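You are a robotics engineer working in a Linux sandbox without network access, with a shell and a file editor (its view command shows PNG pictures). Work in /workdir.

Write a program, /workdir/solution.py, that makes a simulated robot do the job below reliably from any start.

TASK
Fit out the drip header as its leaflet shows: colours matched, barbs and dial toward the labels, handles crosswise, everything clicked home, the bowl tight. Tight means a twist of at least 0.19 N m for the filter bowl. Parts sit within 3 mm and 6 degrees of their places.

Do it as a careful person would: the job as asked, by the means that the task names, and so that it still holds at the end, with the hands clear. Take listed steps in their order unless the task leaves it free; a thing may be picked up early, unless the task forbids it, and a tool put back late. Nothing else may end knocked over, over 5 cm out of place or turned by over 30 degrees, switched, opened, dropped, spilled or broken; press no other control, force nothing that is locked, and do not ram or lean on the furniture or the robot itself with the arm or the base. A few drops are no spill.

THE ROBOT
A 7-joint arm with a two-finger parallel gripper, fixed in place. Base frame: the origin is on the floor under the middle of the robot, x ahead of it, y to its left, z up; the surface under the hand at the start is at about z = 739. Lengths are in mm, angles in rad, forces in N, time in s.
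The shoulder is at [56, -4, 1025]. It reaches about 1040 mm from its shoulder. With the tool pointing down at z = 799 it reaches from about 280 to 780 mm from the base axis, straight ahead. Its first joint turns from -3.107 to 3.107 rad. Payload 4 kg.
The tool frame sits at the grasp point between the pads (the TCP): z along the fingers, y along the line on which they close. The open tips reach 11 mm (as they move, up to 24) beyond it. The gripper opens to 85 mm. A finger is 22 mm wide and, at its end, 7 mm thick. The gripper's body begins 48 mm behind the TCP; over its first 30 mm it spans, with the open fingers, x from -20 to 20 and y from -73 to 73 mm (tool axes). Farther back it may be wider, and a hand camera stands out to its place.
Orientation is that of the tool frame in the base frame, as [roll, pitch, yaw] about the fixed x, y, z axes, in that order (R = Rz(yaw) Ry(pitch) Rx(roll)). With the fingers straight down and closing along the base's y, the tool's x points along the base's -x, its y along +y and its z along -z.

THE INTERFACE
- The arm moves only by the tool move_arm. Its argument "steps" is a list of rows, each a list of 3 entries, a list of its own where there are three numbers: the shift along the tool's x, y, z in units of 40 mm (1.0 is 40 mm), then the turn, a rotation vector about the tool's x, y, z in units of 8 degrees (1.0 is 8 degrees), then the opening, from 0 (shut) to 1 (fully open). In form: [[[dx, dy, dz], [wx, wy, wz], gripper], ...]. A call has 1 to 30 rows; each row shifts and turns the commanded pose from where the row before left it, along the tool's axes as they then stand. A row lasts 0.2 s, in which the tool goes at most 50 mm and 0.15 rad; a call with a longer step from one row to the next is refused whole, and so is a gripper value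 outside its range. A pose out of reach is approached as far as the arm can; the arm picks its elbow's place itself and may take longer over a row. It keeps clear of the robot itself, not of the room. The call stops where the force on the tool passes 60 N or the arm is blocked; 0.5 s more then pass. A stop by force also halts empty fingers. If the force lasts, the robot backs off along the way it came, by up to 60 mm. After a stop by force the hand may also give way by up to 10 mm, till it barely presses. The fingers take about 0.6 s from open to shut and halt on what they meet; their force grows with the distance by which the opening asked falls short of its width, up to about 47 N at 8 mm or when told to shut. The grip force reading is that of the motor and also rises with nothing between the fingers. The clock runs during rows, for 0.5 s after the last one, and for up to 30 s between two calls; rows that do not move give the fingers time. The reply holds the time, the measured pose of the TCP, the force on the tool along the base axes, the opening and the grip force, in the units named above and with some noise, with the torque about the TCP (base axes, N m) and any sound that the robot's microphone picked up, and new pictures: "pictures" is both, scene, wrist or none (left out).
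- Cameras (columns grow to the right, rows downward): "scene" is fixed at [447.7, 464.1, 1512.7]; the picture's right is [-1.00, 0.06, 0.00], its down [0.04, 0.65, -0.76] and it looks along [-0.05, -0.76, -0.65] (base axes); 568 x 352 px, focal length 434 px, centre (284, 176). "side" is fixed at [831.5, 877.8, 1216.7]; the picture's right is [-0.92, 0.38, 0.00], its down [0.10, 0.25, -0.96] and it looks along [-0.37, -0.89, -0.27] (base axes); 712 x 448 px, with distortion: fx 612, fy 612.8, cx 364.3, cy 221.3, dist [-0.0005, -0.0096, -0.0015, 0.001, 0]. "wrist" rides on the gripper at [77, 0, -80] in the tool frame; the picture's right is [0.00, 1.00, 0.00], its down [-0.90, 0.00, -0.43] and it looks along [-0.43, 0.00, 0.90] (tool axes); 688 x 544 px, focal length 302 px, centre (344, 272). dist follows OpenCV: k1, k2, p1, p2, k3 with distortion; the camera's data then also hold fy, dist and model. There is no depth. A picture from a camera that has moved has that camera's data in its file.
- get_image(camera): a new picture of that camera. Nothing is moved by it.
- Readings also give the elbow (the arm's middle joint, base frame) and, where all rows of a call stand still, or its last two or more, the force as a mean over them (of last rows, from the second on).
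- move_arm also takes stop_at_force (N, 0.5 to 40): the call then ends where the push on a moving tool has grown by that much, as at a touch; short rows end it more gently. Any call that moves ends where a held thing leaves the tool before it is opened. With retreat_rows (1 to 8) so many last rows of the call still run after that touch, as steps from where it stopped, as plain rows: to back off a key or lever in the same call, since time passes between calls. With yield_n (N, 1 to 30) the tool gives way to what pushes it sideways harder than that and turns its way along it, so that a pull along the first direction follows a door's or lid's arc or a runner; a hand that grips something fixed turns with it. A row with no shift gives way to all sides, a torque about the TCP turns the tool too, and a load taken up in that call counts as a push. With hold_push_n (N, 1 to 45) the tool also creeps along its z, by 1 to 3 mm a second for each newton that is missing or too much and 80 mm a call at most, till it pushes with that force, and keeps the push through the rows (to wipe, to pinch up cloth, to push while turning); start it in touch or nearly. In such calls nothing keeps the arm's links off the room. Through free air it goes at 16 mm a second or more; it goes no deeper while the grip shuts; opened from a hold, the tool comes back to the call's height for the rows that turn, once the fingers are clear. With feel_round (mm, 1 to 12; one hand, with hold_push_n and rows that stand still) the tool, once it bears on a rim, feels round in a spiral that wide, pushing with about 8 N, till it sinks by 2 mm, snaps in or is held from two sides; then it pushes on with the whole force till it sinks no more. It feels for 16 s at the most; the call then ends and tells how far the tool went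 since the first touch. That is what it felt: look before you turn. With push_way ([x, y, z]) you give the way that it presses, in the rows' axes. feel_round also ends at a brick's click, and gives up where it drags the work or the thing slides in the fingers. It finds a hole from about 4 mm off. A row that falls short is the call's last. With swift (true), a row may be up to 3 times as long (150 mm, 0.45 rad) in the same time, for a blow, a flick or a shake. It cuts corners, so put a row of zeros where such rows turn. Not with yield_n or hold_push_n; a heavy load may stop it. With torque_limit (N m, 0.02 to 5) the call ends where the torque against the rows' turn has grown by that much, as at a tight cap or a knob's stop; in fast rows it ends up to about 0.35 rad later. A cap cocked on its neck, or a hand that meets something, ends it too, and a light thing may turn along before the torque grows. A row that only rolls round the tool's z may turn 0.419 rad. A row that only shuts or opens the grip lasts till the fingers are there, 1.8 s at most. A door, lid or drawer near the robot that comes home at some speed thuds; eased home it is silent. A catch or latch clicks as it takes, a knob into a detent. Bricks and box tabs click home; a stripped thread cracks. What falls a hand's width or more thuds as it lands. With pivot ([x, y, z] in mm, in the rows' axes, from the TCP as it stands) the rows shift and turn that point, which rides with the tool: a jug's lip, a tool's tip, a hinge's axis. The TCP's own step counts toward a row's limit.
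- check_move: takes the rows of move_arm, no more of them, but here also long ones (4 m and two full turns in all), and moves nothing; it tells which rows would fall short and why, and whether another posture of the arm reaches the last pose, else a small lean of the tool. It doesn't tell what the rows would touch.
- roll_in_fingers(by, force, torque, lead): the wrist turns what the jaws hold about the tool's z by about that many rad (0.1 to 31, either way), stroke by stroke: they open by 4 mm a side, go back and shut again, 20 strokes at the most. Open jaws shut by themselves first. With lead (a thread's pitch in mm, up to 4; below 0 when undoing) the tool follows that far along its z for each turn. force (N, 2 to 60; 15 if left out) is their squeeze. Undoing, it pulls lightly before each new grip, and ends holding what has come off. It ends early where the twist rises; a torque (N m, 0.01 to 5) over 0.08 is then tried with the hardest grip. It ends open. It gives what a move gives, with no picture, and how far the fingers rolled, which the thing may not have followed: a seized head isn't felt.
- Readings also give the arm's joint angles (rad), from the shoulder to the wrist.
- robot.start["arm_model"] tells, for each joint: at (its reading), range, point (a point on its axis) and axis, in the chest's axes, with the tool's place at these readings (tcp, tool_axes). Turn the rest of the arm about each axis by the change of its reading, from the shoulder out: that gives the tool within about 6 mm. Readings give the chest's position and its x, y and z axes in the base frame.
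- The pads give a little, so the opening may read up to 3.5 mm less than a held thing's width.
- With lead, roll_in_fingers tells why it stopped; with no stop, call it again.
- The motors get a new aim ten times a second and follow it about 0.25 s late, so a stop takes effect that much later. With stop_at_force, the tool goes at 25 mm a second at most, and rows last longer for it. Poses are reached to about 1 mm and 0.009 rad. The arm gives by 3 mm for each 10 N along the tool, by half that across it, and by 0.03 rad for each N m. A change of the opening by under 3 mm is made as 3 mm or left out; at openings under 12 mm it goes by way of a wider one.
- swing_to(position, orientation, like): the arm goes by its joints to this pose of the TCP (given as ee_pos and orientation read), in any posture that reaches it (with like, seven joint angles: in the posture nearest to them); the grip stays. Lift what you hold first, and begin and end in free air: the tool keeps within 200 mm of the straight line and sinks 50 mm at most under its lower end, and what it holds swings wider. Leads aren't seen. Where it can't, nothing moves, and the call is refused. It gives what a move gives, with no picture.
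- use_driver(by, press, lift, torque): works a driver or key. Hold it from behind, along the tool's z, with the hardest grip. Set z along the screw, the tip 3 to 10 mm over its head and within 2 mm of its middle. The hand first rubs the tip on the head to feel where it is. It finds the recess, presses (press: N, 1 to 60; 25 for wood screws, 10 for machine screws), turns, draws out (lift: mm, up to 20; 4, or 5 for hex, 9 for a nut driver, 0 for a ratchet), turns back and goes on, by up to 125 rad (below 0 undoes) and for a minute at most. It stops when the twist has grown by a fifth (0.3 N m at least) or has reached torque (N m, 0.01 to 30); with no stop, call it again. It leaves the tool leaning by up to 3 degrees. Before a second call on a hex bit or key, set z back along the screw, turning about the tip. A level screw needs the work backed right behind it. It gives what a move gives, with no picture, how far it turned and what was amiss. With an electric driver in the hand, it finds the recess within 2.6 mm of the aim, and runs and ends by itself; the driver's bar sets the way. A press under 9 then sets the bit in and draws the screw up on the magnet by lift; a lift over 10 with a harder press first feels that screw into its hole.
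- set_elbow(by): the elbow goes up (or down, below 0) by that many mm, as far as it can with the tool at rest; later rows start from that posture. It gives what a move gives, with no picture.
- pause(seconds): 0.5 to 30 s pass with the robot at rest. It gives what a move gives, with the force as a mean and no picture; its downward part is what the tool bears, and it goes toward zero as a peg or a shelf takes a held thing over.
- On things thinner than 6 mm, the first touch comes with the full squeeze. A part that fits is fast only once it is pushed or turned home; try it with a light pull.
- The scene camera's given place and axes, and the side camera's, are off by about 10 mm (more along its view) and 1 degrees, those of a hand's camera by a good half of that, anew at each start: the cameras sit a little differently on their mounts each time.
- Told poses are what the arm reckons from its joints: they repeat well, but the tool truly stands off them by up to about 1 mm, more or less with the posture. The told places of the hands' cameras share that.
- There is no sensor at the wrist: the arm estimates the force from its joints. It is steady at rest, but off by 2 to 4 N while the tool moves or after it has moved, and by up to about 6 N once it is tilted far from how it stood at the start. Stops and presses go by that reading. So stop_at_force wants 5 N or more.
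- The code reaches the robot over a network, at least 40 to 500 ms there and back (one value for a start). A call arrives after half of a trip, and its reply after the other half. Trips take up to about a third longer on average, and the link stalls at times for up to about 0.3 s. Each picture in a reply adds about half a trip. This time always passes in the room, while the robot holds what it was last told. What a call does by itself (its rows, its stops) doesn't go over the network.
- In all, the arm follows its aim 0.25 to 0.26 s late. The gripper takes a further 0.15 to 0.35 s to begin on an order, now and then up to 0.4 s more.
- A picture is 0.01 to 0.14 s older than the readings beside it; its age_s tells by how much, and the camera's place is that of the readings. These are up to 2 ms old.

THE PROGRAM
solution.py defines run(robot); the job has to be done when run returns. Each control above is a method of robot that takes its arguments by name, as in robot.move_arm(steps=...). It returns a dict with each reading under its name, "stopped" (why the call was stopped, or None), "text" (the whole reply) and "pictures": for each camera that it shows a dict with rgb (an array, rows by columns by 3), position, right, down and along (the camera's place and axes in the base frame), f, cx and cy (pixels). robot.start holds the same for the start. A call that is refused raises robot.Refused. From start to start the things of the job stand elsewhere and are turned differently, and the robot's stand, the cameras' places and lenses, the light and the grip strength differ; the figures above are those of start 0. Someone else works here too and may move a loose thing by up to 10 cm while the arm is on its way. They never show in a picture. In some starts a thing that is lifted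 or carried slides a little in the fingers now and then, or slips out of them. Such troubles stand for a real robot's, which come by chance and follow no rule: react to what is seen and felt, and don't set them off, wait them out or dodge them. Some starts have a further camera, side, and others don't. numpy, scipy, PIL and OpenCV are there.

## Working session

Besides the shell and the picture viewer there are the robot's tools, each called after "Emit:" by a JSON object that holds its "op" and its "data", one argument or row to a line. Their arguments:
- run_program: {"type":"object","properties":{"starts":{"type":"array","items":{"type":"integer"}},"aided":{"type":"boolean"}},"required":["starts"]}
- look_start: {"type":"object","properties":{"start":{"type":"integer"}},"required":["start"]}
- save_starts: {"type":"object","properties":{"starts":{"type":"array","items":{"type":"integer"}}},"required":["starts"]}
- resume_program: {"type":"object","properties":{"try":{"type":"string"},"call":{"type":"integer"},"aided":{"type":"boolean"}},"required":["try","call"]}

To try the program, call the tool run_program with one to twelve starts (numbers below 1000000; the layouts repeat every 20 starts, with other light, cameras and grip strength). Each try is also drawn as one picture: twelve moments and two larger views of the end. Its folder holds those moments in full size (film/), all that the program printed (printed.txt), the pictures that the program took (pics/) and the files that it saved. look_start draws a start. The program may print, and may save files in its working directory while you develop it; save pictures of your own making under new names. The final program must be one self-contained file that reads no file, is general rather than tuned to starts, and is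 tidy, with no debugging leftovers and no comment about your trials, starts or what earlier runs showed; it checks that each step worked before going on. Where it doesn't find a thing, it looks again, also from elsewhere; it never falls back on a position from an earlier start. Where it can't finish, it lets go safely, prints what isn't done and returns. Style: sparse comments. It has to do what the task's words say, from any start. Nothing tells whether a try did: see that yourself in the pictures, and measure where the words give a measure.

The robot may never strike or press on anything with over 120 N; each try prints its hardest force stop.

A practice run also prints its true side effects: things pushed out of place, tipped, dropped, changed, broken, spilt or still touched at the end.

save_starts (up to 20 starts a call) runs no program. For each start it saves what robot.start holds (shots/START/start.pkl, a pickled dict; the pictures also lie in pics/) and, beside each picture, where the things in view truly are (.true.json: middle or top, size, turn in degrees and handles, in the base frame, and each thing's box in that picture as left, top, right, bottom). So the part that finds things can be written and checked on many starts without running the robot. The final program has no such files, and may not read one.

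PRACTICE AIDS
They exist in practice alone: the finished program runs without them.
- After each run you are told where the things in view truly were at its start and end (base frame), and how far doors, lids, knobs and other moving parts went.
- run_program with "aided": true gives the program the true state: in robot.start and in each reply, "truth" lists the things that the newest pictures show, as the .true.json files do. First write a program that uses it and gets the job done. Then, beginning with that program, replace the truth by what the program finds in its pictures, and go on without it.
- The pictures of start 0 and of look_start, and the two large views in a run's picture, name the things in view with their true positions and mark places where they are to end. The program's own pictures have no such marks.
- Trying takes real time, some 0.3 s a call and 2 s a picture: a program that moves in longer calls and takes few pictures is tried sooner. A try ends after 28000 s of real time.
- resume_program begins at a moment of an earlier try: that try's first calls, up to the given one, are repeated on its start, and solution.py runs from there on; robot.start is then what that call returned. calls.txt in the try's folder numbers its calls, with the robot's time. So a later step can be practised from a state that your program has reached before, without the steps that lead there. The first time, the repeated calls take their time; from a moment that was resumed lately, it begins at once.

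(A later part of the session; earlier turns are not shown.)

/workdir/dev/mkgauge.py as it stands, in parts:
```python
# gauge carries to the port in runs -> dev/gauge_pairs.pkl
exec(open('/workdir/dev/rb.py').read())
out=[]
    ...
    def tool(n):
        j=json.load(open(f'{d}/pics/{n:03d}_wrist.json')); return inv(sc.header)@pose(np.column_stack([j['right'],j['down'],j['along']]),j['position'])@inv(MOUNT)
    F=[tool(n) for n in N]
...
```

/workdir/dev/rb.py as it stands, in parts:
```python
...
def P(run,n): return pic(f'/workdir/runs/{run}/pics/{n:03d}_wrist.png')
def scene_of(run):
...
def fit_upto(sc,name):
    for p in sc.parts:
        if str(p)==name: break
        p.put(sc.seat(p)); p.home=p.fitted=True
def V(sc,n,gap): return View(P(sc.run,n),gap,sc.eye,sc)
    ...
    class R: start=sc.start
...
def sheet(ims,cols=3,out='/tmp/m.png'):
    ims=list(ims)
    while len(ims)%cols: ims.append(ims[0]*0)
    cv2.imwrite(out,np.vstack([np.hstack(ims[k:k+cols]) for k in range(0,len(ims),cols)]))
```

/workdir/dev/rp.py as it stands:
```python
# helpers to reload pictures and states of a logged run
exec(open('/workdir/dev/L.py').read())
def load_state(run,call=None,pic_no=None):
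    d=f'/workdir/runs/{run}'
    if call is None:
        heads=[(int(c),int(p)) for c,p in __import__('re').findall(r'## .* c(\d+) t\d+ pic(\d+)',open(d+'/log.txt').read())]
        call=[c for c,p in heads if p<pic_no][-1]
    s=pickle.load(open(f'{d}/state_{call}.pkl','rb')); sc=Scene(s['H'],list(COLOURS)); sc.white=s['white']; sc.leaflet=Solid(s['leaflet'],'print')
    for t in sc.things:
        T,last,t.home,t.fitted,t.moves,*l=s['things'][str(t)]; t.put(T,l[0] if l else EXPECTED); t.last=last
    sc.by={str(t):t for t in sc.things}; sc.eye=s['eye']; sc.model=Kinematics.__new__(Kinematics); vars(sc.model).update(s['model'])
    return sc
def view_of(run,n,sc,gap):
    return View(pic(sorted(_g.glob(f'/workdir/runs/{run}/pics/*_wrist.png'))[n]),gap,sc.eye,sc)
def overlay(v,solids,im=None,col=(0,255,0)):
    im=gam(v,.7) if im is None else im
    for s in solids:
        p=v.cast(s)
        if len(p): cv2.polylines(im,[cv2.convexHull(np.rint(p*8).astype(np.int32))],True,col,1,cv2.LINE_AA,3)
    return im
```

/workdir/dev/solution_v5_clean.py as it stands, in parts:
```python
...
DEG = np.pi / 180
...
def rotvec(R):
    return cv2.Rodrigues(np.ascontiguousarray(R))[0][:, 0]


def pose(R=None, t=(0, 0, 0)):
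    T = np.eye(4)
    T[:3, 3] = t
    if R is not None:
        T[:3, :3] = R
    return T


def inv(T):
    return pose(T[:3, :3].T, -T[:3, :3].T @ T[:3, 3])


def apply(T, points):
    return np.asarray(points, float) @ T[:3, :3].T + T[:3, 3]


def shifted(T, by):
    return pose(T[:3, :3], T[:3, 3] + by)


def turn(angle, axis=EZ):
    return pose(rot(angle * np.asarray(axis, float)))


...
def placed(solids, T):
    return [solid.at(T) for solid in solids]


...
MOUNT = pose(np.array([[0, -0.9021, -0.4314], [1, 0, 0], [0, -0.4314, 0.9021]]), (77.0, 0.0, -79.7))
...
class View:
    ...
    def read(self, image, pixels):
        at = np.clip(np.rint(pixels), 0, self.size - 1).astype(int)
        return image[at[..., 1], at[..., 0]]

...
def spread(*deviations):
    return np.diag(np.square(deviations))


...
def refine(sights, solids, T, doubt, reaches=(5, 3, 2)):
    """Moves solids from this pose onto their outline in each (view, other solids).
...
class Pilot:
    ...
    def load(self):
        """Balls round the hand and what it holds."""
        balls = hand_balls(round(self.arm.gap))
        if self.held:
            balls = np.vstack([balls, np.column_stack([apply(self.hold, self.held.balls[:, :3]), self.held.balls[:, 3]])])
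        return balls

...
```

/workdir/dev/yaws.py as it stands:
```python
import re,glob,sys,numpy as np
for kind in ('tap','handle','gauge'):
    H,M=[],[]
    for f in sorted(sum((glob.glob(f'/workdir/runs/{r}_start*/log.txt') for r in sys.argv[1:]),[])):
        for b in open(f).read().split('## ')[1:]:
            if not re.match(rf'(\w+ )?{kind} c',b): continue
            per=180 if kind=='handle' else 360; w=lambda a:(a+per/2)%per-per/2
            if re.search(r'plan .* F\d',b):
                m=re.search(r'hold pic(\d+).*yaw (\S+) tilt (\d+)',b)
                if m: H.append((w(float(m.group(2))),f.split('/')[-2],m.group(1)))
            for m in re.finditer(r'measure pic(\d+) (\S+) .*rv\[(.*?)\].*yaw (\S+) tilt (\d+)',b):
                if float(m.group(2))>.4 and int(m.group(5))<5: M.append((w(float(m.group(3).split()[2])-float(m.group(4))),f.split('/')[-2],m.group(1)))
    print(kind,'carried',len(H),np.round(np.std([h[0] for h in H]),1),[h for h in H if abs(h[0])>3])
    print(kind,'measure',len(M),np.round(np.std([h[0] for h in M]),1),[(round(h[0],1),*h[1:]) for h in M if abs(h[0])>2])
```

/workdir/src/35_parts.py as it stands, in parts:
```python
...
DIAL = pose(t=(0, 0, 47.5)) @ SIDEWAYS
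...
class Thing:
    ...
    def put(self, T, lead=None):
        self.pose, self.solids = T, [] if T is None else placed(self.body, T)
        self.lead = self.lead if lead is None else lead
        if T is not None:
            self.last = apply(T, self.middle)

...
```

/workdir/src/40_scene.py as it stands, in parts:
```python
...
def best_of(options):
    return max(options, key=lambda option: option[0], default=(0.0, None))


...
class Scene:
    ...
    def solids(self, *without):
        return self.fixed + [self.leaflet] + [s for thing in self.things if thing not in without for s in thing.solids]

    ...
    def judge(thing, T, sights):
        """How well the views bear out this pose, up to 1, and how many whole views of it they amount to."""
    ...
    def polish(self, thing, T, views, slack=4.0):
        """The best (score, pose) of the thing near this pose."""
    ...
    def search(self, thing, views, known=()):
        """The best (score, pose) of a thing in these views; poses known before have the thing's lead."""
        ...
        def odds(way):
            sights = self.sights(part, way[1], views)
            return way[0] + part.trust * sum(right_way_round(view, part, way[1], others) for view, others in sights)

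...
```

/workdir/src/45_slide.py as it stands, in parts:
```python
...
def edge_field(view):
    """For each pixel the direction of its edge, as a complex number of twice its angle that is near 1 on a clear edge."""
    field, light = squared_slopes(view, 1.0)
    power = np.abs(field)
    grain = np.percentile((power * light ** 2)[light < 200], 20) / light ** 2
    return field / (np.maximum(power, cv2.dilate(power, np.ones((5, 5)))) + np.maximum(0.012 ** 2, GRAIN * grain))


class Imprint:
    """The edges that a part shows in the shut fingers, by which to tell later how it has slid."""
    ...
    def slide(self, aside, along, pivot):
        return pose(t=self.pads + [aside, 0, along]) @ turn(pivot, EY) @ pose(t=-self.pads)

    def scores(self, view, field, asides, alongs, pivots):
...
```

```bash
cd /workdir; export OMP_NUM_THREADS=1; cat > dev/t_gauge.py <<'E'
exec(open('/workdir/dev/rb.py').read())
def refit(sc,part,view,hold):
    sights=[(view,sc.solids(part)+sc.labels+view.fingers)]; R=view.tool[:3,:3]; options=[]
    def fit(T,shift,roll):
        T=shifted(T,R@shift)@DIAL@turn(roll)@inv(DIAL)
        doubt=block_diag(R@spread(0.5,0.4,2)@R.T,R@spread(.003,.015,.003)@R.T+0.06**2*np.outer(T[:3,1],T[:3,1]))
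        T=refine(sights,part.body,T,doubt)[0]
        return sc.judge(part,T,sights)[0]-0.006*np.linalg.norm(shift)-0.2*abs(roll),T
    T=view.tool@hold
    s,T=best_of(fit(T,np.array(sh),0) for sh in ((0,0,0),(0,0,5),(0,0,10),(6,0,2),(-6,0,2)))
    s,T=best_of([(s,T)]+[fit(T,np.zeros(3),r) for r in (-.25,-.12,.12,.25)])
    return s,inv(view.tool)@T
ims=[]
D=sum([pickle.load(open(f'/workdir/dev/gauge_pairs_{r}.pkl','rb')) for r in ('023','022')],[])
D.append(dict(D[2],run='023_start79',ref=709,chk=718,nxt=729,hold=None))
for d in D:
    if d['w']!=int(sys.argv[1]) or d['chk'] in (828,984): continue
    sc=scene_of(d['run']); fit_upto(sc,'gauge'); g=sc.by['gauge']; g.put(None)
    if d['hold'] is None:
        s,T=sc.search(g,[V(sc,701,63)]); v=V(sc,709,45); d['hold']=inv(v.tool)@sc.polish(g,T,[V(sc,707,63)],1.0)[1]
    hold=d['hold']; u=V(sc,d['chk'],d['w']); t=time.process_time(); s,h=refit(sc,g,u,hold); t=time.process_time()-t
    j=P(d['run'],d['nxt']); F=inv(sc.header)@pose(np.column_stack([j['right'],j['down'],j['along']]),j['position'])@inv(MOUNT)
    print(d['run'][-2:],d['chk'],f'{s:.2f} head',(apply(h,g.middle)-apply(hold,g.middle)).round(1),'turn',(rotvec(hold[:3,:3].T@h[:3,:3])/DEG).round(1),'foot',((F@hold)[:3,3]-[68,0,59]).round(1),'->',((F@h)[:3,3]-[68,0,59]).round(1),f'{t:.1f}s',flush=True)
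    i=overlay(u,placed(g.body,u.tool@hold),None,(0,0,255)); i=overlay(u,placed(g.body,u.tool@h),i); i=cv2.resize(i[190:450,264:424],None,fx=1.25,fy=1.25); cv2.putText(i,f"{d['run'][-2:]} {d['chk']}",(4,14),0,.5,(0,255,255)); ims.append(i)
sheet(ims,8,f'/tmp/g{sys.argv[1]}.png')
E
(python3 dev/t_gauge.py 45 > /tmp/a45.txt & python3 dev/t_gauge.py 22 > /tmp/a22.txt & wait); cat /tmp/a45.txt /tmp/a22.txt
```

```text
73 695 0.79 head [-0.3 -0.3  0.3] turn [-0.9 -0.3  0. ] foot [-0.7  0.4  0.1] -> [0.5 0.6 0.1] 0.6s
74 695 0.59 head [-5.3 -0.3  5.2] turn [ 0.2 -7.8  0.1] foot [-3.1 -3.5  2.5] -> [ 6.5 -0.8  1.1] 0.8s
75 724 0.65 head [-0.5  0.1  1.2] turn [-0.1 -0.6  0. ] foot [-1.3  1.1  0.6] -> [-0.1  1.4 -0.2] 0.7s
76 812 0.64 head [-0.4  0.2  0.7] turn [-0.4  0.4  0. ] foot [ 0.7  0.3 -0.4] -> [-0.2  0.2 -0.8] 0.4s
77 716 0.43 head [-0.2  0.1 -0.4] turn [-0.  -3.1  0. ] foot [ 1.5 -0.1 -1.8] -> [ 4.1  0.  -1.3] 0.8s
78 676 0.69 head [-0.4 -0.2  1. ] turn [-0.4  0.2 -0. ] foot [3.4 0.6 2.1] -> [2.2 0.7 1.5] 0.5s
78 741 0.44 head [-0.1 -0.3 -0.1] turn [-0.   0.1  0. ] foot [ 1.7 -0.1 -0.9] -> [ 1.8 -0.4 -0.8] 0.6s
79 863 0.72 head [0.5 0.9 2.1] turn [-0.7  0.9  0.3] foot [ 0.1 -0.5  1.4] -> [-0.5  1.9 -0.1] 0.6s
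80 693 0.62 head [-0.1  0.1 -0.2] turn [ 0.  -0.6  0. ] foot [-2.  -0.8 -3.6] -> [-1.3 -0.7 -3.5] 0.5s
81 626 0.77 head [-0.2 -0.5  0.6] turn [-0.4  4.3 -0. ] foot [-5.4 -2.7 -1.9] -> [-4.3 -6.7 -1.9] 0.7s
81 730 0.42 head [ 0.2 -0.4  4.5] turn [0.1 0.8 0. ] foot [ 0.8  0.1 -0. ] -> [-1.8  0.6 -4.1] 0.5s
82 889 0.58 head [-5.2 -0.1  5.4] turn [-0.   2.3  0. ] foot [-3.3 -6.6 -2.8] -> [  3.1 -10.3  -5. ] 0.7s
82 924 0.43 head [-0.1  0.3  6.5] turn [0.  7.1 0. ] foot [-1.2  0.   5.4] -> [8.4 0.1 0.5] 0.7s
83 722 0.69 head [-0.7  0.3 -1.5] turn [ 0.7 -5.5 -0. ] foot [-0.8 -4.9 -0.7] -> [-1.7 -0.   1.1] 0.7s
84 670 0.78 head [-0.3  0.4  0.9] turn [ 0.1 -0.2  0. ] foot [-1.4  1.5 -0.2] -> [-0.7  1.6 -0.8] 0.7s
65 700 0.54 head [-0.3  0.1  1.5] turn [ 0.4 -1.2 -0. ] foot [ 0.7 -0.2  1.3] -> [1.4 0.9 0.2] 0.7s
66 683 0.73 head [-0.2  0.1  0.8] turn [ 0.4 -0.2  0. ] foot [ 1.7 -0.9  1. ] -> [ 2.  -0.8  0.3] 0.6s
67 849 0.71 head [-0.4 -0.1  0.1] turn [ 0.5 -0.4 -0. ] foot [-0.7  0.4  0.2] -> [-0.7  0.6  0.3] 0.7s
68 773 0.80 head [-0.2  0.3  1.8] turn [-0.1 -0.2  0. ] foot [-0.5  0.6  1.3] -> [ 0.6  0.1 -0.1] 0.5s
69 760 0.74 head [-0.2  0.2  1.1] turn [-0.3  0.1  0.1] foot [ 0.2  0.3 -1. ] -> [ 1.1  0.5 -1.8] 0.7s
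70 698 0.69 head [-0.2 -0.6  1.5] turn [-0.5  0.1  0. ] foot [1.4 0.7 1.7] -> [0.  1.1 0.6] 0.5s
71 662 0.55 head [-0.1 -0.1  2. ] turn [ 0.2 -0.6  0. ] foot [-2.   0.7  1.9] -> [-1.   1.1  0.3] 0.6s
72 731 0.47 head [ 0.  -0.3  0.4] turn [-0.1  0.5  0. ] foot [-0.4  0.2 -1. ] -> [-0.9  0.5 -1.3] 0.5s
79 718 0.67 head [-0.3  0.1  4.1] turn [-0.3  5.7  0.1] foot [-2.  -0.1 26.9] -> [ 3.4 -3.9 24. ] 0.5s
73 727 0.78 head [-0.3 -0.5  0.1] turn [-0.   7.1  0. ] foot [-0.9  0.3 -2.4] -> [-7.   0.8 -2.1] 0.5s
74 731 0.66 head [-0.1 -0.1  4.2] turn [ -0.  -15.5   0. ] foot [-0.6 -0.  36.8] -> [-12.8   0.   41.3] 0.4s
75 751 0.71 head [-0.4  0.  -0.4] turn [ -0.  -14.8   0. ] foot [-0.3  0.5 -2.6] -> [-12.9   0.5  -0.6] 0.6s
76 845 0.14 head [-0.2  0.4  0.6] turn [ 0. 15. -0.] foot [ 1.1  0.5 -1.6] -> [13.6  0.9 -0.5] 0.5s
77 678 0.23 head [-0.2  0.1 -0. ] turn [ 0.  15.4 -0. ] foot [-75.9  90.1  51.2] -> [-65.   94.   56.8] 0.6s
78 710 0.18 head [-0.1  0.2  0.2] turn [ 0.   8.4 -0. ] foot [ -33.9 -147.9   36.2] -> [ -40.2 -151.1   37.2] 0.5s
79 894 0.22 head [0.  0.2 0.8] turn [-0.   1.6  0. ] foot [ 0.6  0.5 -2.4] -> [ 1.9  0.7 -3.2] 0.6s
83 749 0.78 head [-0.1  0.1 -0.1] turn [-0.  15.3  0. ] foot [-0.1  0.3 -4.1] -> [-12.8   0.1  -2.4] 0.6s
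84 700 0.68 head [-0.3  0.6 -0.3] turn [ 0.  -7.7 -0.1] foot [-1.1  0.4 -3.4] -> [-7.8 -0.2 -2.6] 0.5s
65 729 0.65 head [-0.3 -0.3  0.1] turn [-0.   7.2  0. ] foot [-0.1  0.1 -1.8] -> [-6.3  0.3 -1.6] 0.5s
66 713 0.74 head [-0.4 -0.3  0.4] turn [0.  7.8 0.1] foot [-0.9 -0.2 -2.2] -> [-7.7  0.1 -2.1] 0.5s
67 881 0.64 head [-0.2 -0.4  0.2] turn [ -0. -15.   0.] foot [-0.9 -0.1 -2.3] -> [-13.4   0.3  -0.8] 0.5s
68 799 0.79 head [-0.1 -0.1 -0. ] turn [-0.   7.8  0. ] foot [-0.5  0.3 -1.9] -> [-7.1  0.4 -1.4] 0.5s
69 795 0.69 head [-0.3  0.5  0.3] turn [-0.  -7.8  0. ] foot [-0.5 -0.  -0.9] -> [-7.3 -0.5 -0.7] 0.5s
70 726 0.20 head [-0.1 -0.3 -0.1] turn [0.  0.6 0. ] foot [ 0.4  0.4 -1.7] -> [ 1.   0.1 -1.7] 0.7s
71 691 0.63 head [-0.4 -0.3 -0.3] turn [0.  7.5 0. ] foot [-0.9  0.4 -2.4] -> [-7.4  0.7 -1.6] 0.5s
```

View /tmp/g45.png

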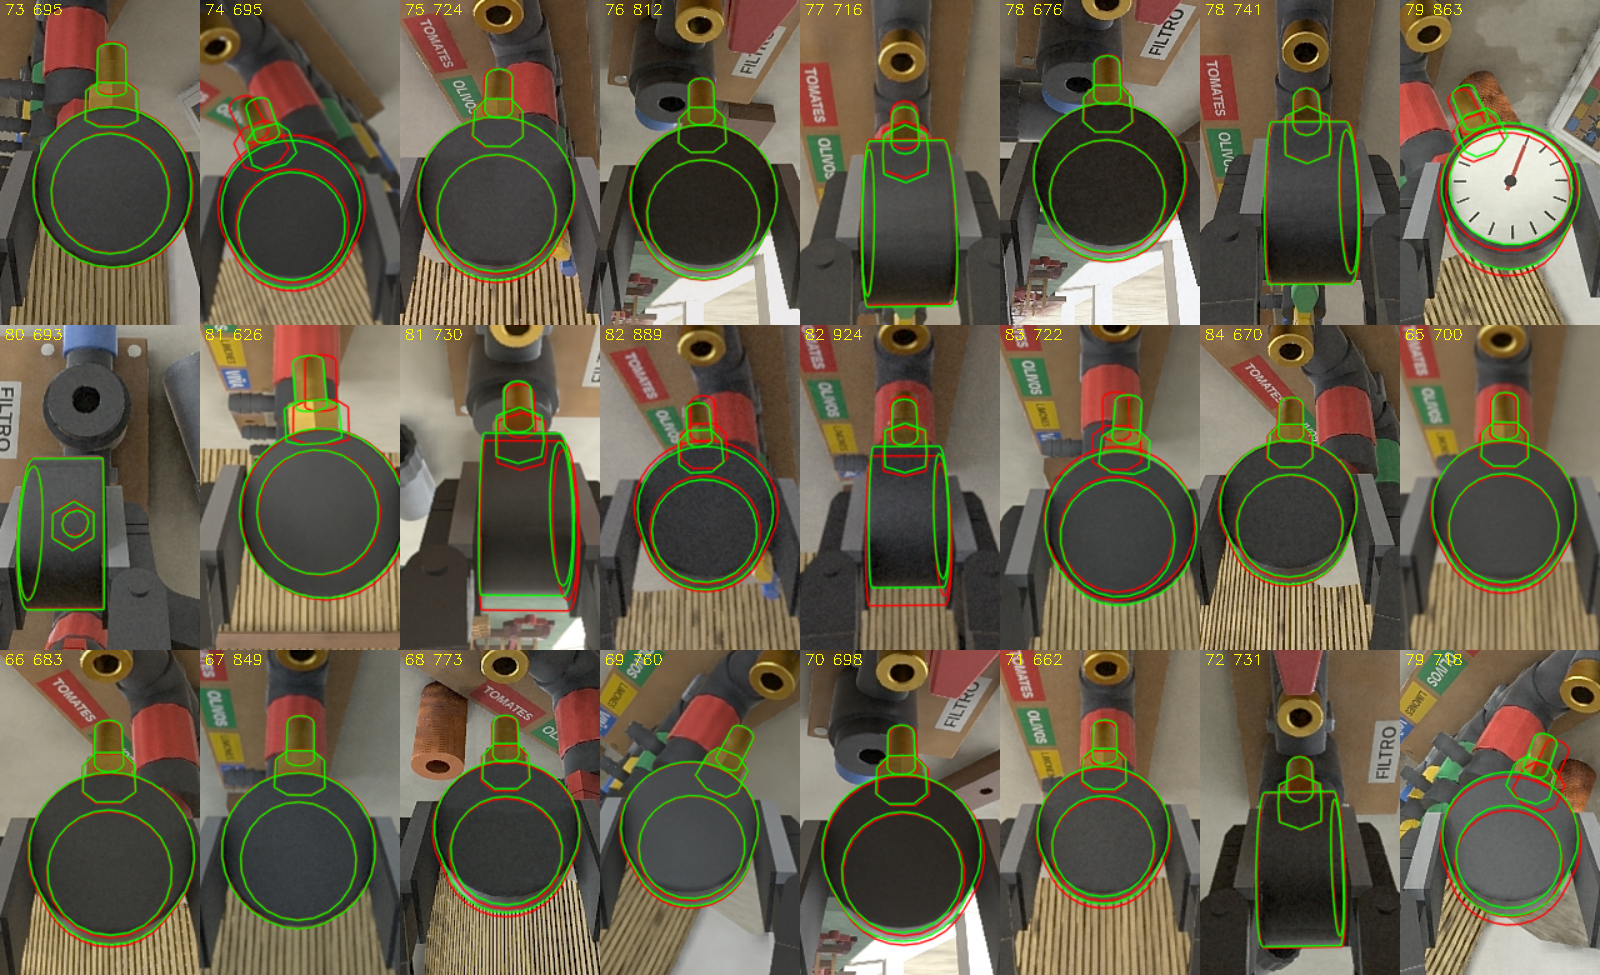

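```bash
cd /workdir; export OMP_NUM_THREADS=1; cat > dev/t_gauge.py <<'E'
exec(open('/workdir/dev/rb.py').read())
SHARP,PIV,GRAIN=2.5,0.15,30
def search(im,view,part,judge):
    field=edge_field(view); base=im.points.copy(); hold=im.hold; local=apply(inv(hold),base); stem=local[:,2]<24
    ranges=np.arange(-8,8.1,.5),np.arange(-5,12.1,.5),np.arange(-.2,.21,.04); slides=np.stack(np.meshgrid(*ranges,indexing='ij'),-1)
    im.pads=apply(hold,part.middle); opts=[]
    for roll in np.arange(-.2,.201,.02):
        H=hold@DIAL@turn(roll)@inv(DIAL); im.points=np.where(stem[:,None],apply(H,local),base)
        sc=im.scores(view,field,*ranges); odds=sc-np.abs(slides)@[.018,.012,.65]-.3*abs(roll); k=np.unravel_index(odds.argmax(),odds.shape)
        opts.append((odds[k],sc[k],im.slide(*slides[k])@H,roll,slides[k]))
    im.points=base
    return best_of(opts),stem.sum()
ims=[]
D=sum([pickle.load(open(f'/workdir/dev/gauge_pairs_{r}.pkl','rb')) for r in ('023','022')],[])
D.append(dict(D[2],run='023_start79',ref=709,chk=718,nxt=729,hold=None))
for n,d in enumerate(D):
    if d['chk'] in (716,741,693,730,924,731) and d['w']==45: d['w']=22
    if d['w']!=int(sys.argv[1]) or d['chk'] in (828,984): continue
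    sc=scene_of(d['run']); fit_upto(sc,'gauge'); g=sc.by['gauge']; g.put(None)
    if d['hold'] is None:
        s,T=sc.search(g,[V(sc,701,63)]); v=V(sc,709,45); d['hold']=inv(v.tool)@sc.polish(g,T,[V(sc,707,63)],1.0)[1]
    hold=d['hold']; u=V(sc,d['chk'],d['w']); im=Imprint(V(sc,d['ref'],d['w']),g,hold,d['w']); t=time.process_time()
    still=im.scores(u,edge_field(u),[0],[0],[0]).item(); (o,s,h,roll,sl),ns=search(im,u,g,None); t=time.process_time()-t
    j=P(d['run'],d['nxt']); F=inv(sc.header)@pose(np.column_stack([j['right'],j['down'],j['along']]),j['position'])@inv(MOUNT)
    print(d['run'][-2:],d['chk'],f'n{len(im.points)}/{ns} {still:.2f}>{s:.2f}',sl.round(2),f'roll {roll/DEG:.1f} foot',((F@hold)[:3,3]-[68,0,59]).round(1),'->',((F@h)[:3,3]-[68,0,59]).round(1),f'{t:.1f}s',flush=True)
    i=overlay(u,placed(g.body,u.tool@hold),None,(0,0,255)); i=overlay(u,placed(g.body,u.tool@h),i); i=cv2.resize(i[190:450,264:424],None,fx=1.25,fy=1.25); cv2.putText(i,f"{d['run'][-2:]} {d['chk']}",(4,14),0,.5,(0,255,255)); ims.append(i)
sheet(ims,8,f'/tmp/g{sys.argv[1]}.png')
E
(python3 dev/t_gauge.py 45 > /tmp/a45.txt & python3 dev/t_gauge.py 22 > /tmp/a22.txt & wait); cat /tmp/a45.txt; echo; cat /tmp/a22.txt
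```

```text
73 695 n233/97 0.62>0.62 [0. 0. 0.] roll -0.0 foot [-0.7  0.4  0.1] -> [-0.7  0.4  0.1] 6.4s
74 695 n255/84 0.49>0.62 [0. 0. 0.] roll 4.6 foot [-3.1 -3.5  2.5] -> [-1.2 -0.2  2.6] 7.0s
75 724 n264/70 0.52>0.52 [0. 0. 0.] roll -0.0 foot [-1.3  1.1  0.6] -> [-1.3  1.1  0.6] 6.9s
76 812 n220/56 0.65>0.65 [0. 0. 0.] roll -0.0 foot [ 0.7  0.3 -0.4] -> [ 0.7  0.3 -0.4] 6.6s
78 676 n291/90 0.79>0.79 [0. 0. 0.] roll -0.0 foot [3.4 0.6 2.1] -> [3.4 0.6 2.1] 8.6s
79 863 n274/42 0.76>0.76 [0. 0. 0.] roll -0.0 foot [ 0.1 -0.5  1.4] -> [ 0.1 -0.5  1.4] 7.7s
81 626 n256/123 0.31>0.52 [0.5 0.  0. ] roll -3.4 foot [-5.4 -2.7 -1.9] -> [-5.6 -5.6 -2.1] 6.3s
82 889 n297/91 0.16>0.50 [ 0.  -1.5  0. ] roll -3.4 foot [-3.3 -6.6 -2.8] -> [-4.7 -9.2 -1.4] 7.5s
83 722 n234/80 0.14>0.59 [-0.5 -1.   0. ] roll 4.6 foot [-0.8 -4.9 -0.7] -> [-1.  -1.1  0.5] 5.7s
84 670 n265/74 0.67>0.67 [0. 0. 0.] roll -0.0 foot [-1.4  1.5 -0.2] -> [-1.4  1.5 -0.2] 6.9s
65 700 n281/82 0.61>0.62 [0. 0. 0.] roll -1.1 foot [ 0.7 -0.2  1.3] -> [ 0.7 -1.2  1.3] 6.2s
66 683 n247/78 0.74>0.74 [0. 0. 0.] roll -0.0 foot [ 1.7 -0.9  1. ] -> [ 1.7 -0.9  1. ] 5.2s
67 849 n300/137 0.61>0.61 [0. 0. 0.] roll -0.0 foot [-0.7  0.4  0.2] -> [-0.7  0.4  0.2] 7.1s
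68 773 n261/67 0.55>0.55 [0. 0. 0.] roll -0.0 foot [-0.5  0.6  1.3] -> [-0.5  0.6  1.3] 6.7s
69 760 n258/84 0.55>0.55 [0. 0. 0.] roll -0.0 foot [ 0.2  0.3 -1. ] -> [ 0.2  0.3 -1. ] 6.4s
70 698 n243/85 0.74>0.74 [0. 0. 0.] roll -0.0 foot [1.4 0.7 1.7] -> [1.4 0.7 1.7] 6.1s
71 662 n235/75 0.43>0.46 [0. 0. 0.] roll -1.1 foot [-2.   0.7  1.9] -> [-2.  -0.3  1.9] 5.9s
79 718 n244/56 0.06>0.39 [0.5 3.5 0. ] roll -4.6 foot [-2.  -0.1 26.9] -> [ 1.9 -3.8 24.1] 5.1s

73 727 n254/37 0.58>0.67 [-0.5   0.5   0.04] roll -0.0 foot [-0.9  0.3 -2.4] -> [ 0.5  0.4 -2.8] 6.6s
74 731 n271/75 0.03>0.58 [-0.5  4.5  0. ] roll 8.0 foot [-0.6 -0.  36.8] -> [-8.8 -0.  37. ] 7.2s
75 751 n282/58 0.46>0.55 [-0.5  0.   0. ] roll 6.9 foot [-0.3  0.5 -2.6] -> [-6.5  0.5 -2.3] 6.9s
76 845 n252/53 0.49>0.54 [0. 0. 0.] roll -8.0 foot [ 1.1  0.5 -1.6] -> [ 7.7  0.5 -1.1] 7.0s
77 678 n292/66 0.37>0.52 [-0.5   1.    0.04] roll 1.1 foot [-75.9  90.1  51.2] -> [-77.9  89.6  49.7] 8.2s
77 716 n218/80 0.46>0.46 [0. 0. 0.] roll -0.0 foot [ 1.5 -0.1 -1.8] -> [ 1.5 -0.1 -1.8] 7.0s
78 710 n219/22 0.54>0.56 [0. 0. 0.] roll 1.1 foot [ -33.9 -147.9   36.2] -> [ -33.1 -147.5   36.1] 6.0s
78 741 n288/86 0.52>0.52 [0. 0. 0.] roll -0.0 foot [ 1.7 -0.1 -0.9] -> [ 1.7 -0.1 -0.9] 7.8s
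79 894 n254/51 0.40>0.50 [-1.  1.  0.] roll 2.3 foot [ 0.6  0.5 -2.4] -> [-0.3  0.5 -3.4] 5.7s
80 693 n223/0 0.55>0.55 [0. 0. 0.] roll -0.0 foot [-2.  -0.8 -3.6] -> [-2.  -0.8 -3.6] 5.3s
81 730 n227/119 0.15>0.49 [0. 4. 0.] roll -0.0 foot [ 0.8  0.1 -0. ] -> [-1.1  0.1 -3.6] 4.7s
82 924 n296/172 0.03>0.46 [2.  4.5 0. ] roll -2.3 foot [-1.2  0.   5.4] -> [ 1.5 -0.   0.6] 6.7s
83 749 n165/34 0.33>0.46 [-1.   1.5  0. ] roll -8.0 foot [-0.1  0.3 -4.1] -> [-7.7  0.3 -5.2] 3.3s
84 700 n220/34 0.46>0.52 [0. 0. 0.] roll -2.3 foot [-1.1  0.4 -3.4] -> [ 0.8  0.4 -3.3] 5.9s
65 729 n289/56 0.47>0.60 [-1.    0.   -0.08] roll -1.1 foot [-0.1  0.1 -1.8] -> [-5.8  0.1 -1.6] 6.8s
66 713 n169/27 0.46>0.58 [-1.    0.5  -0.08] roll -2.3 foot [-0.9 -0.2 -2.2] -> [-7.6 -0.3 -2.3] 3.6s
67 881 n156/32 0.40>0.56 [-1.    0.   -0.12] roll -0.0 foot [-0.9 -0.1 -2.3] -> [-7.6 -0.1 -1.9] 2.8s
68 799 n248/51 0.64>0.72 [0. 0. 0.] roll -6.9 foot [-0.5  0.3 -1.9] -> [-6.2  0.3 -1.6] 5.5s
69 795 n266/37 0.56>0.59 [0. 0. 0.] roll -1.1 foot [-0.5 -0.  -0.9] -> [ 0.4 -0.  -0.9] 6.3s
70 726 n155/32 0.60>0.62 [0. 0. 0.] roll 2.3 foot [ 0.4  0.4 -1.7] -> [-1.5  0.4 -1.7] 2.4s
71 691 n200/35 0.45>0.53 [-1.   0.5  0. ] roll 1.1 foot [-0.9  0.4 -2.4] -> [-0.9  0.4 -2.9] 5.5s
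72 731 n160/60 0.41>0.51 [0.  1.5 0. ] roll -0.0 foot [-0.4  0.2 -1. ] -> [-0.8  0.3 -2.4] 2.3s
```

```bash
cd /workdir; export OMP_NUM_THREADS=1; grep -B4 -A4 'SQUARE' runs/02[12]_start*/log.txt | grep -E 'SQUARE|measure|snap|##' | cut -c6-170 | head -50; python3 dev/yaws.py 021 022 2>/dev/null; grep -h -A7 -E '## (gauge|.* tap)' runs/02[12]_start*/log.txt | grep 'pressed' | head -20
```

```text
021_start63/log.txt-  measure pic83 0.87 [324.4  -0.3  58.6] rv[-0.1 -0.  -3.2] [err [ 0.5  0.3 -1.1] true [323.2 -11.2  90.2] yaw -3 tilt 0]
021_start63/log.txt-## blue tap c464 t832 pic83 cpu52
021_start63/log.txt:  SQUARE 3.2
021_start63/log.txt-  measure pic86 0.88 [324.1  -0.9  58.4] rv[-0.1  0.  -0.5] [err [ 0.1  0.5 -1.2] true [323.9 -12.   90.2] yaw -0 tilt 0]
021_start63/log.txt-## blue tap c477 t852 pic86 cpu53
021_start63/log.txt-    c485 t866 ('hold_push_n', 34) tcp [323.5  -0.9 134.2] F [-4.  7. 34.] gap 14.0 heard: snap
022_start65/log.txt-  measure pic70 0.83 [260.2  -0.7  59.2] rv[0.  0.1 4.1] [err [-0.7 -0.6 -0.5] true [261.8 -10.7  90.2] yaw 3 tilt 0]
022_start65/log.txt-## yellow tap c412 t659 pic70 cpu55
022_start65/log.txt:  SQUARE -4.1
022_start65/log.txt-  measure pic73 0.85 [260.7   0.5  58.6] rv[-0.   0.1 -0.4] [err [-0.4 -0.2 -1.1] true [261.1 -10.   90.2] yaw -0 tilt 0]
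022_start65/log.txt-## yellow tap c424 t681 pic73 cpu57
022_start65/log.txt-    c431 t694 ('hold_push_n', 34) tcp [260.8   0.2 135.4] F [-3.  5. 34.] gap 14.0 heard: snap
022_start67/log.txt-  measure pic65 0.87 [195.9  -0.2  57.6] rv[-0.1 -0.1 -5.3] [err [-0.3 -0.7 -0.8] true [195.2 -10.1  88.9] yaw -6 tilt 0]
022_start67/log.txt-## green tap c369 t699 pic65 cpu56
022_start67/log.txt:  SQUARE 5.3
022_start67/log.txt-    c377 t712 ('torque_limit', 0.5) tcp [195.8  -1.1  88.2] F [-3. -2.  1.] gap 33.9 stopped in row 1: the torque grew by the amount asked; the c
022_start67/log.txt-  measure pic68 0.87 [196.1  -0.2  57.6] rv[-0.1 -0.  -5.1] [err [-0.  -0.6 -0.7] true [195.2 -10.1  88.9] yaw -6 tilt 0]
022_start67/log.txt-## green tap c384 t720 pic68 cpu58
022_start67/log.txt:  SQUARE 5.1
022_start67/log.txt-  measure pic71 0.86 [196.1  -0.3  57.5] rv[-0.2  0.1 -5.1] [err [ 0.1 -0.7 -0.8] true [195.2 -10.1  88.9] yaw -6 tilt 0]
022_start67/log.txt-## green tap c396 t739 pic71 cpu61
022_start67/log.txt:  SQUARE 5.1
022_start67/log.txt-    c403 t751 ('torque_limit', 0.5) tcp [196.   -0.2  87.8] F [-2. -1.  1.] gap 33.9 stopped in row 1: the torque grew by the amount asked; the c
022_start67/log.txt-  measure pic74 0.86 [196.1  -0.3  57.5] rv[-0.3  0.  -5.1] [err [-0.  -0.7 -0.8] true [195.2 -10.1  88.9] yaw -6 tilt 0]
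022_start67/log.txt-## green tap c410 t759 pic74 cpu63
022_start68/log.txt-  measure pic90 0.86 [196.2  -0.1  57.3] rv[-0.1  0.  -5.7] [err [ 0.3 -1.2 -1.3] true [194.8  -9.5  89.1] yaw -6 tilt 0]
022_start68/log.txt-## green tap c475 t929 pic90 cpu70
022_start68/log.txt:  SQUARE 5.7
022_start68/log.txt-  measure pic93 0.83 [196.1  -0.2  57.6] rv[-0.2 -0.  -5.8] [err [ 0.2 -1.3 -1. ] true [194.8  -9.5  89.1] yaw -6 tilt 0]
022_start68/log.txt-## green tap c490 t954 pic93 cpu73
022_start68/log.txt:  SQUARE 5.8
022_start68/log.txt-  measure pic96 0.83 [196.   -0.2  57.5] rv[-0.2  0.  -5.4] [err [ 0.2 -1.2 -1.1] true [194.8  -9.5  89.1] yaw -6 tilt 0]
022_start68/log.txt-## green tap c502 t974 pic96 cpu75
022_start68/log.txt:  SQUARE 5.4
022_start68/log.txt-  measure pic99 0.83 [196.2  -0.3  57.5] rv[-0.2  0.  -5.5] [err [ 0.3 -1.4 -1.1] true [194.8  -9.5  89.1] yaw -6 tilt 0]
022_start68/log.txt-## green tap c514 t993 pic99 cpu76
022_start69/log.txt-  measure pic52 0.90 [132.5  -0.1  58.9] rv[-0.  -0.1  5.3] [err [ 0.9  0.2 -0.5] true [132.6 -10.9  90. ] yaw 6 tilt 0]
022_start69/log.txt-## red tap c314 t573 pic52 cpu41
022_start69/log.txt:  SQUARE -5.3
022_start69/log.txt-  measure pic55 0.83 [132.6  -0.6  58.8] rv[-0.   0.   0.5] [err [ 0.8  0.3 -0.7] true [131.9 -11.6  90. ] yaw 0 tilt 0]
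022_start69/log.txt-## red tap c326 t592 pic55 cpu43
022_start69/log.txt-    c331 t603 ('hold_push_n', 34) tcp [132.1  -0.5 134.3] F [-1.  1. 33.] gap 14.1 heard: snap
tap carried 59 1.0 [(-5.0, '022_start68', '87')]
tap measure 86 0.6 []
handle carried 56 0.7 []
handle measure 56 0.5 []
gauge carried 15 44.9 [(-180.0, '021_start58', '130')]
gauge measure 21 38.2 [(179.3, '021_start58', '133'), (2.1, '021_start61', '112')]
  pressed foot 58.9 click True
  pressed foot 58.7 click True
  pressed foot 58.8 click True
  pressed foot 58.6 click True
  pressed foot 58.6 click True
  pressed foot 59.6 click True
  pressed foot 59.6 click True
  pressed foot 59.8 click True
  pressed foot 59.0 click True
  pressed foot 58.8 click True
  pressed foot 58.8 click True
  pressed foot 59.0 click True
  pressed foot 59.1 click True
  pressed foot 59.0 click True
  pressed foot 59.0 click True
  pressed foot 57.9 click True
  pressed foot 58.0 click True
  pressed foot 58.8 click True
  pressed foot 58.4 click True
```

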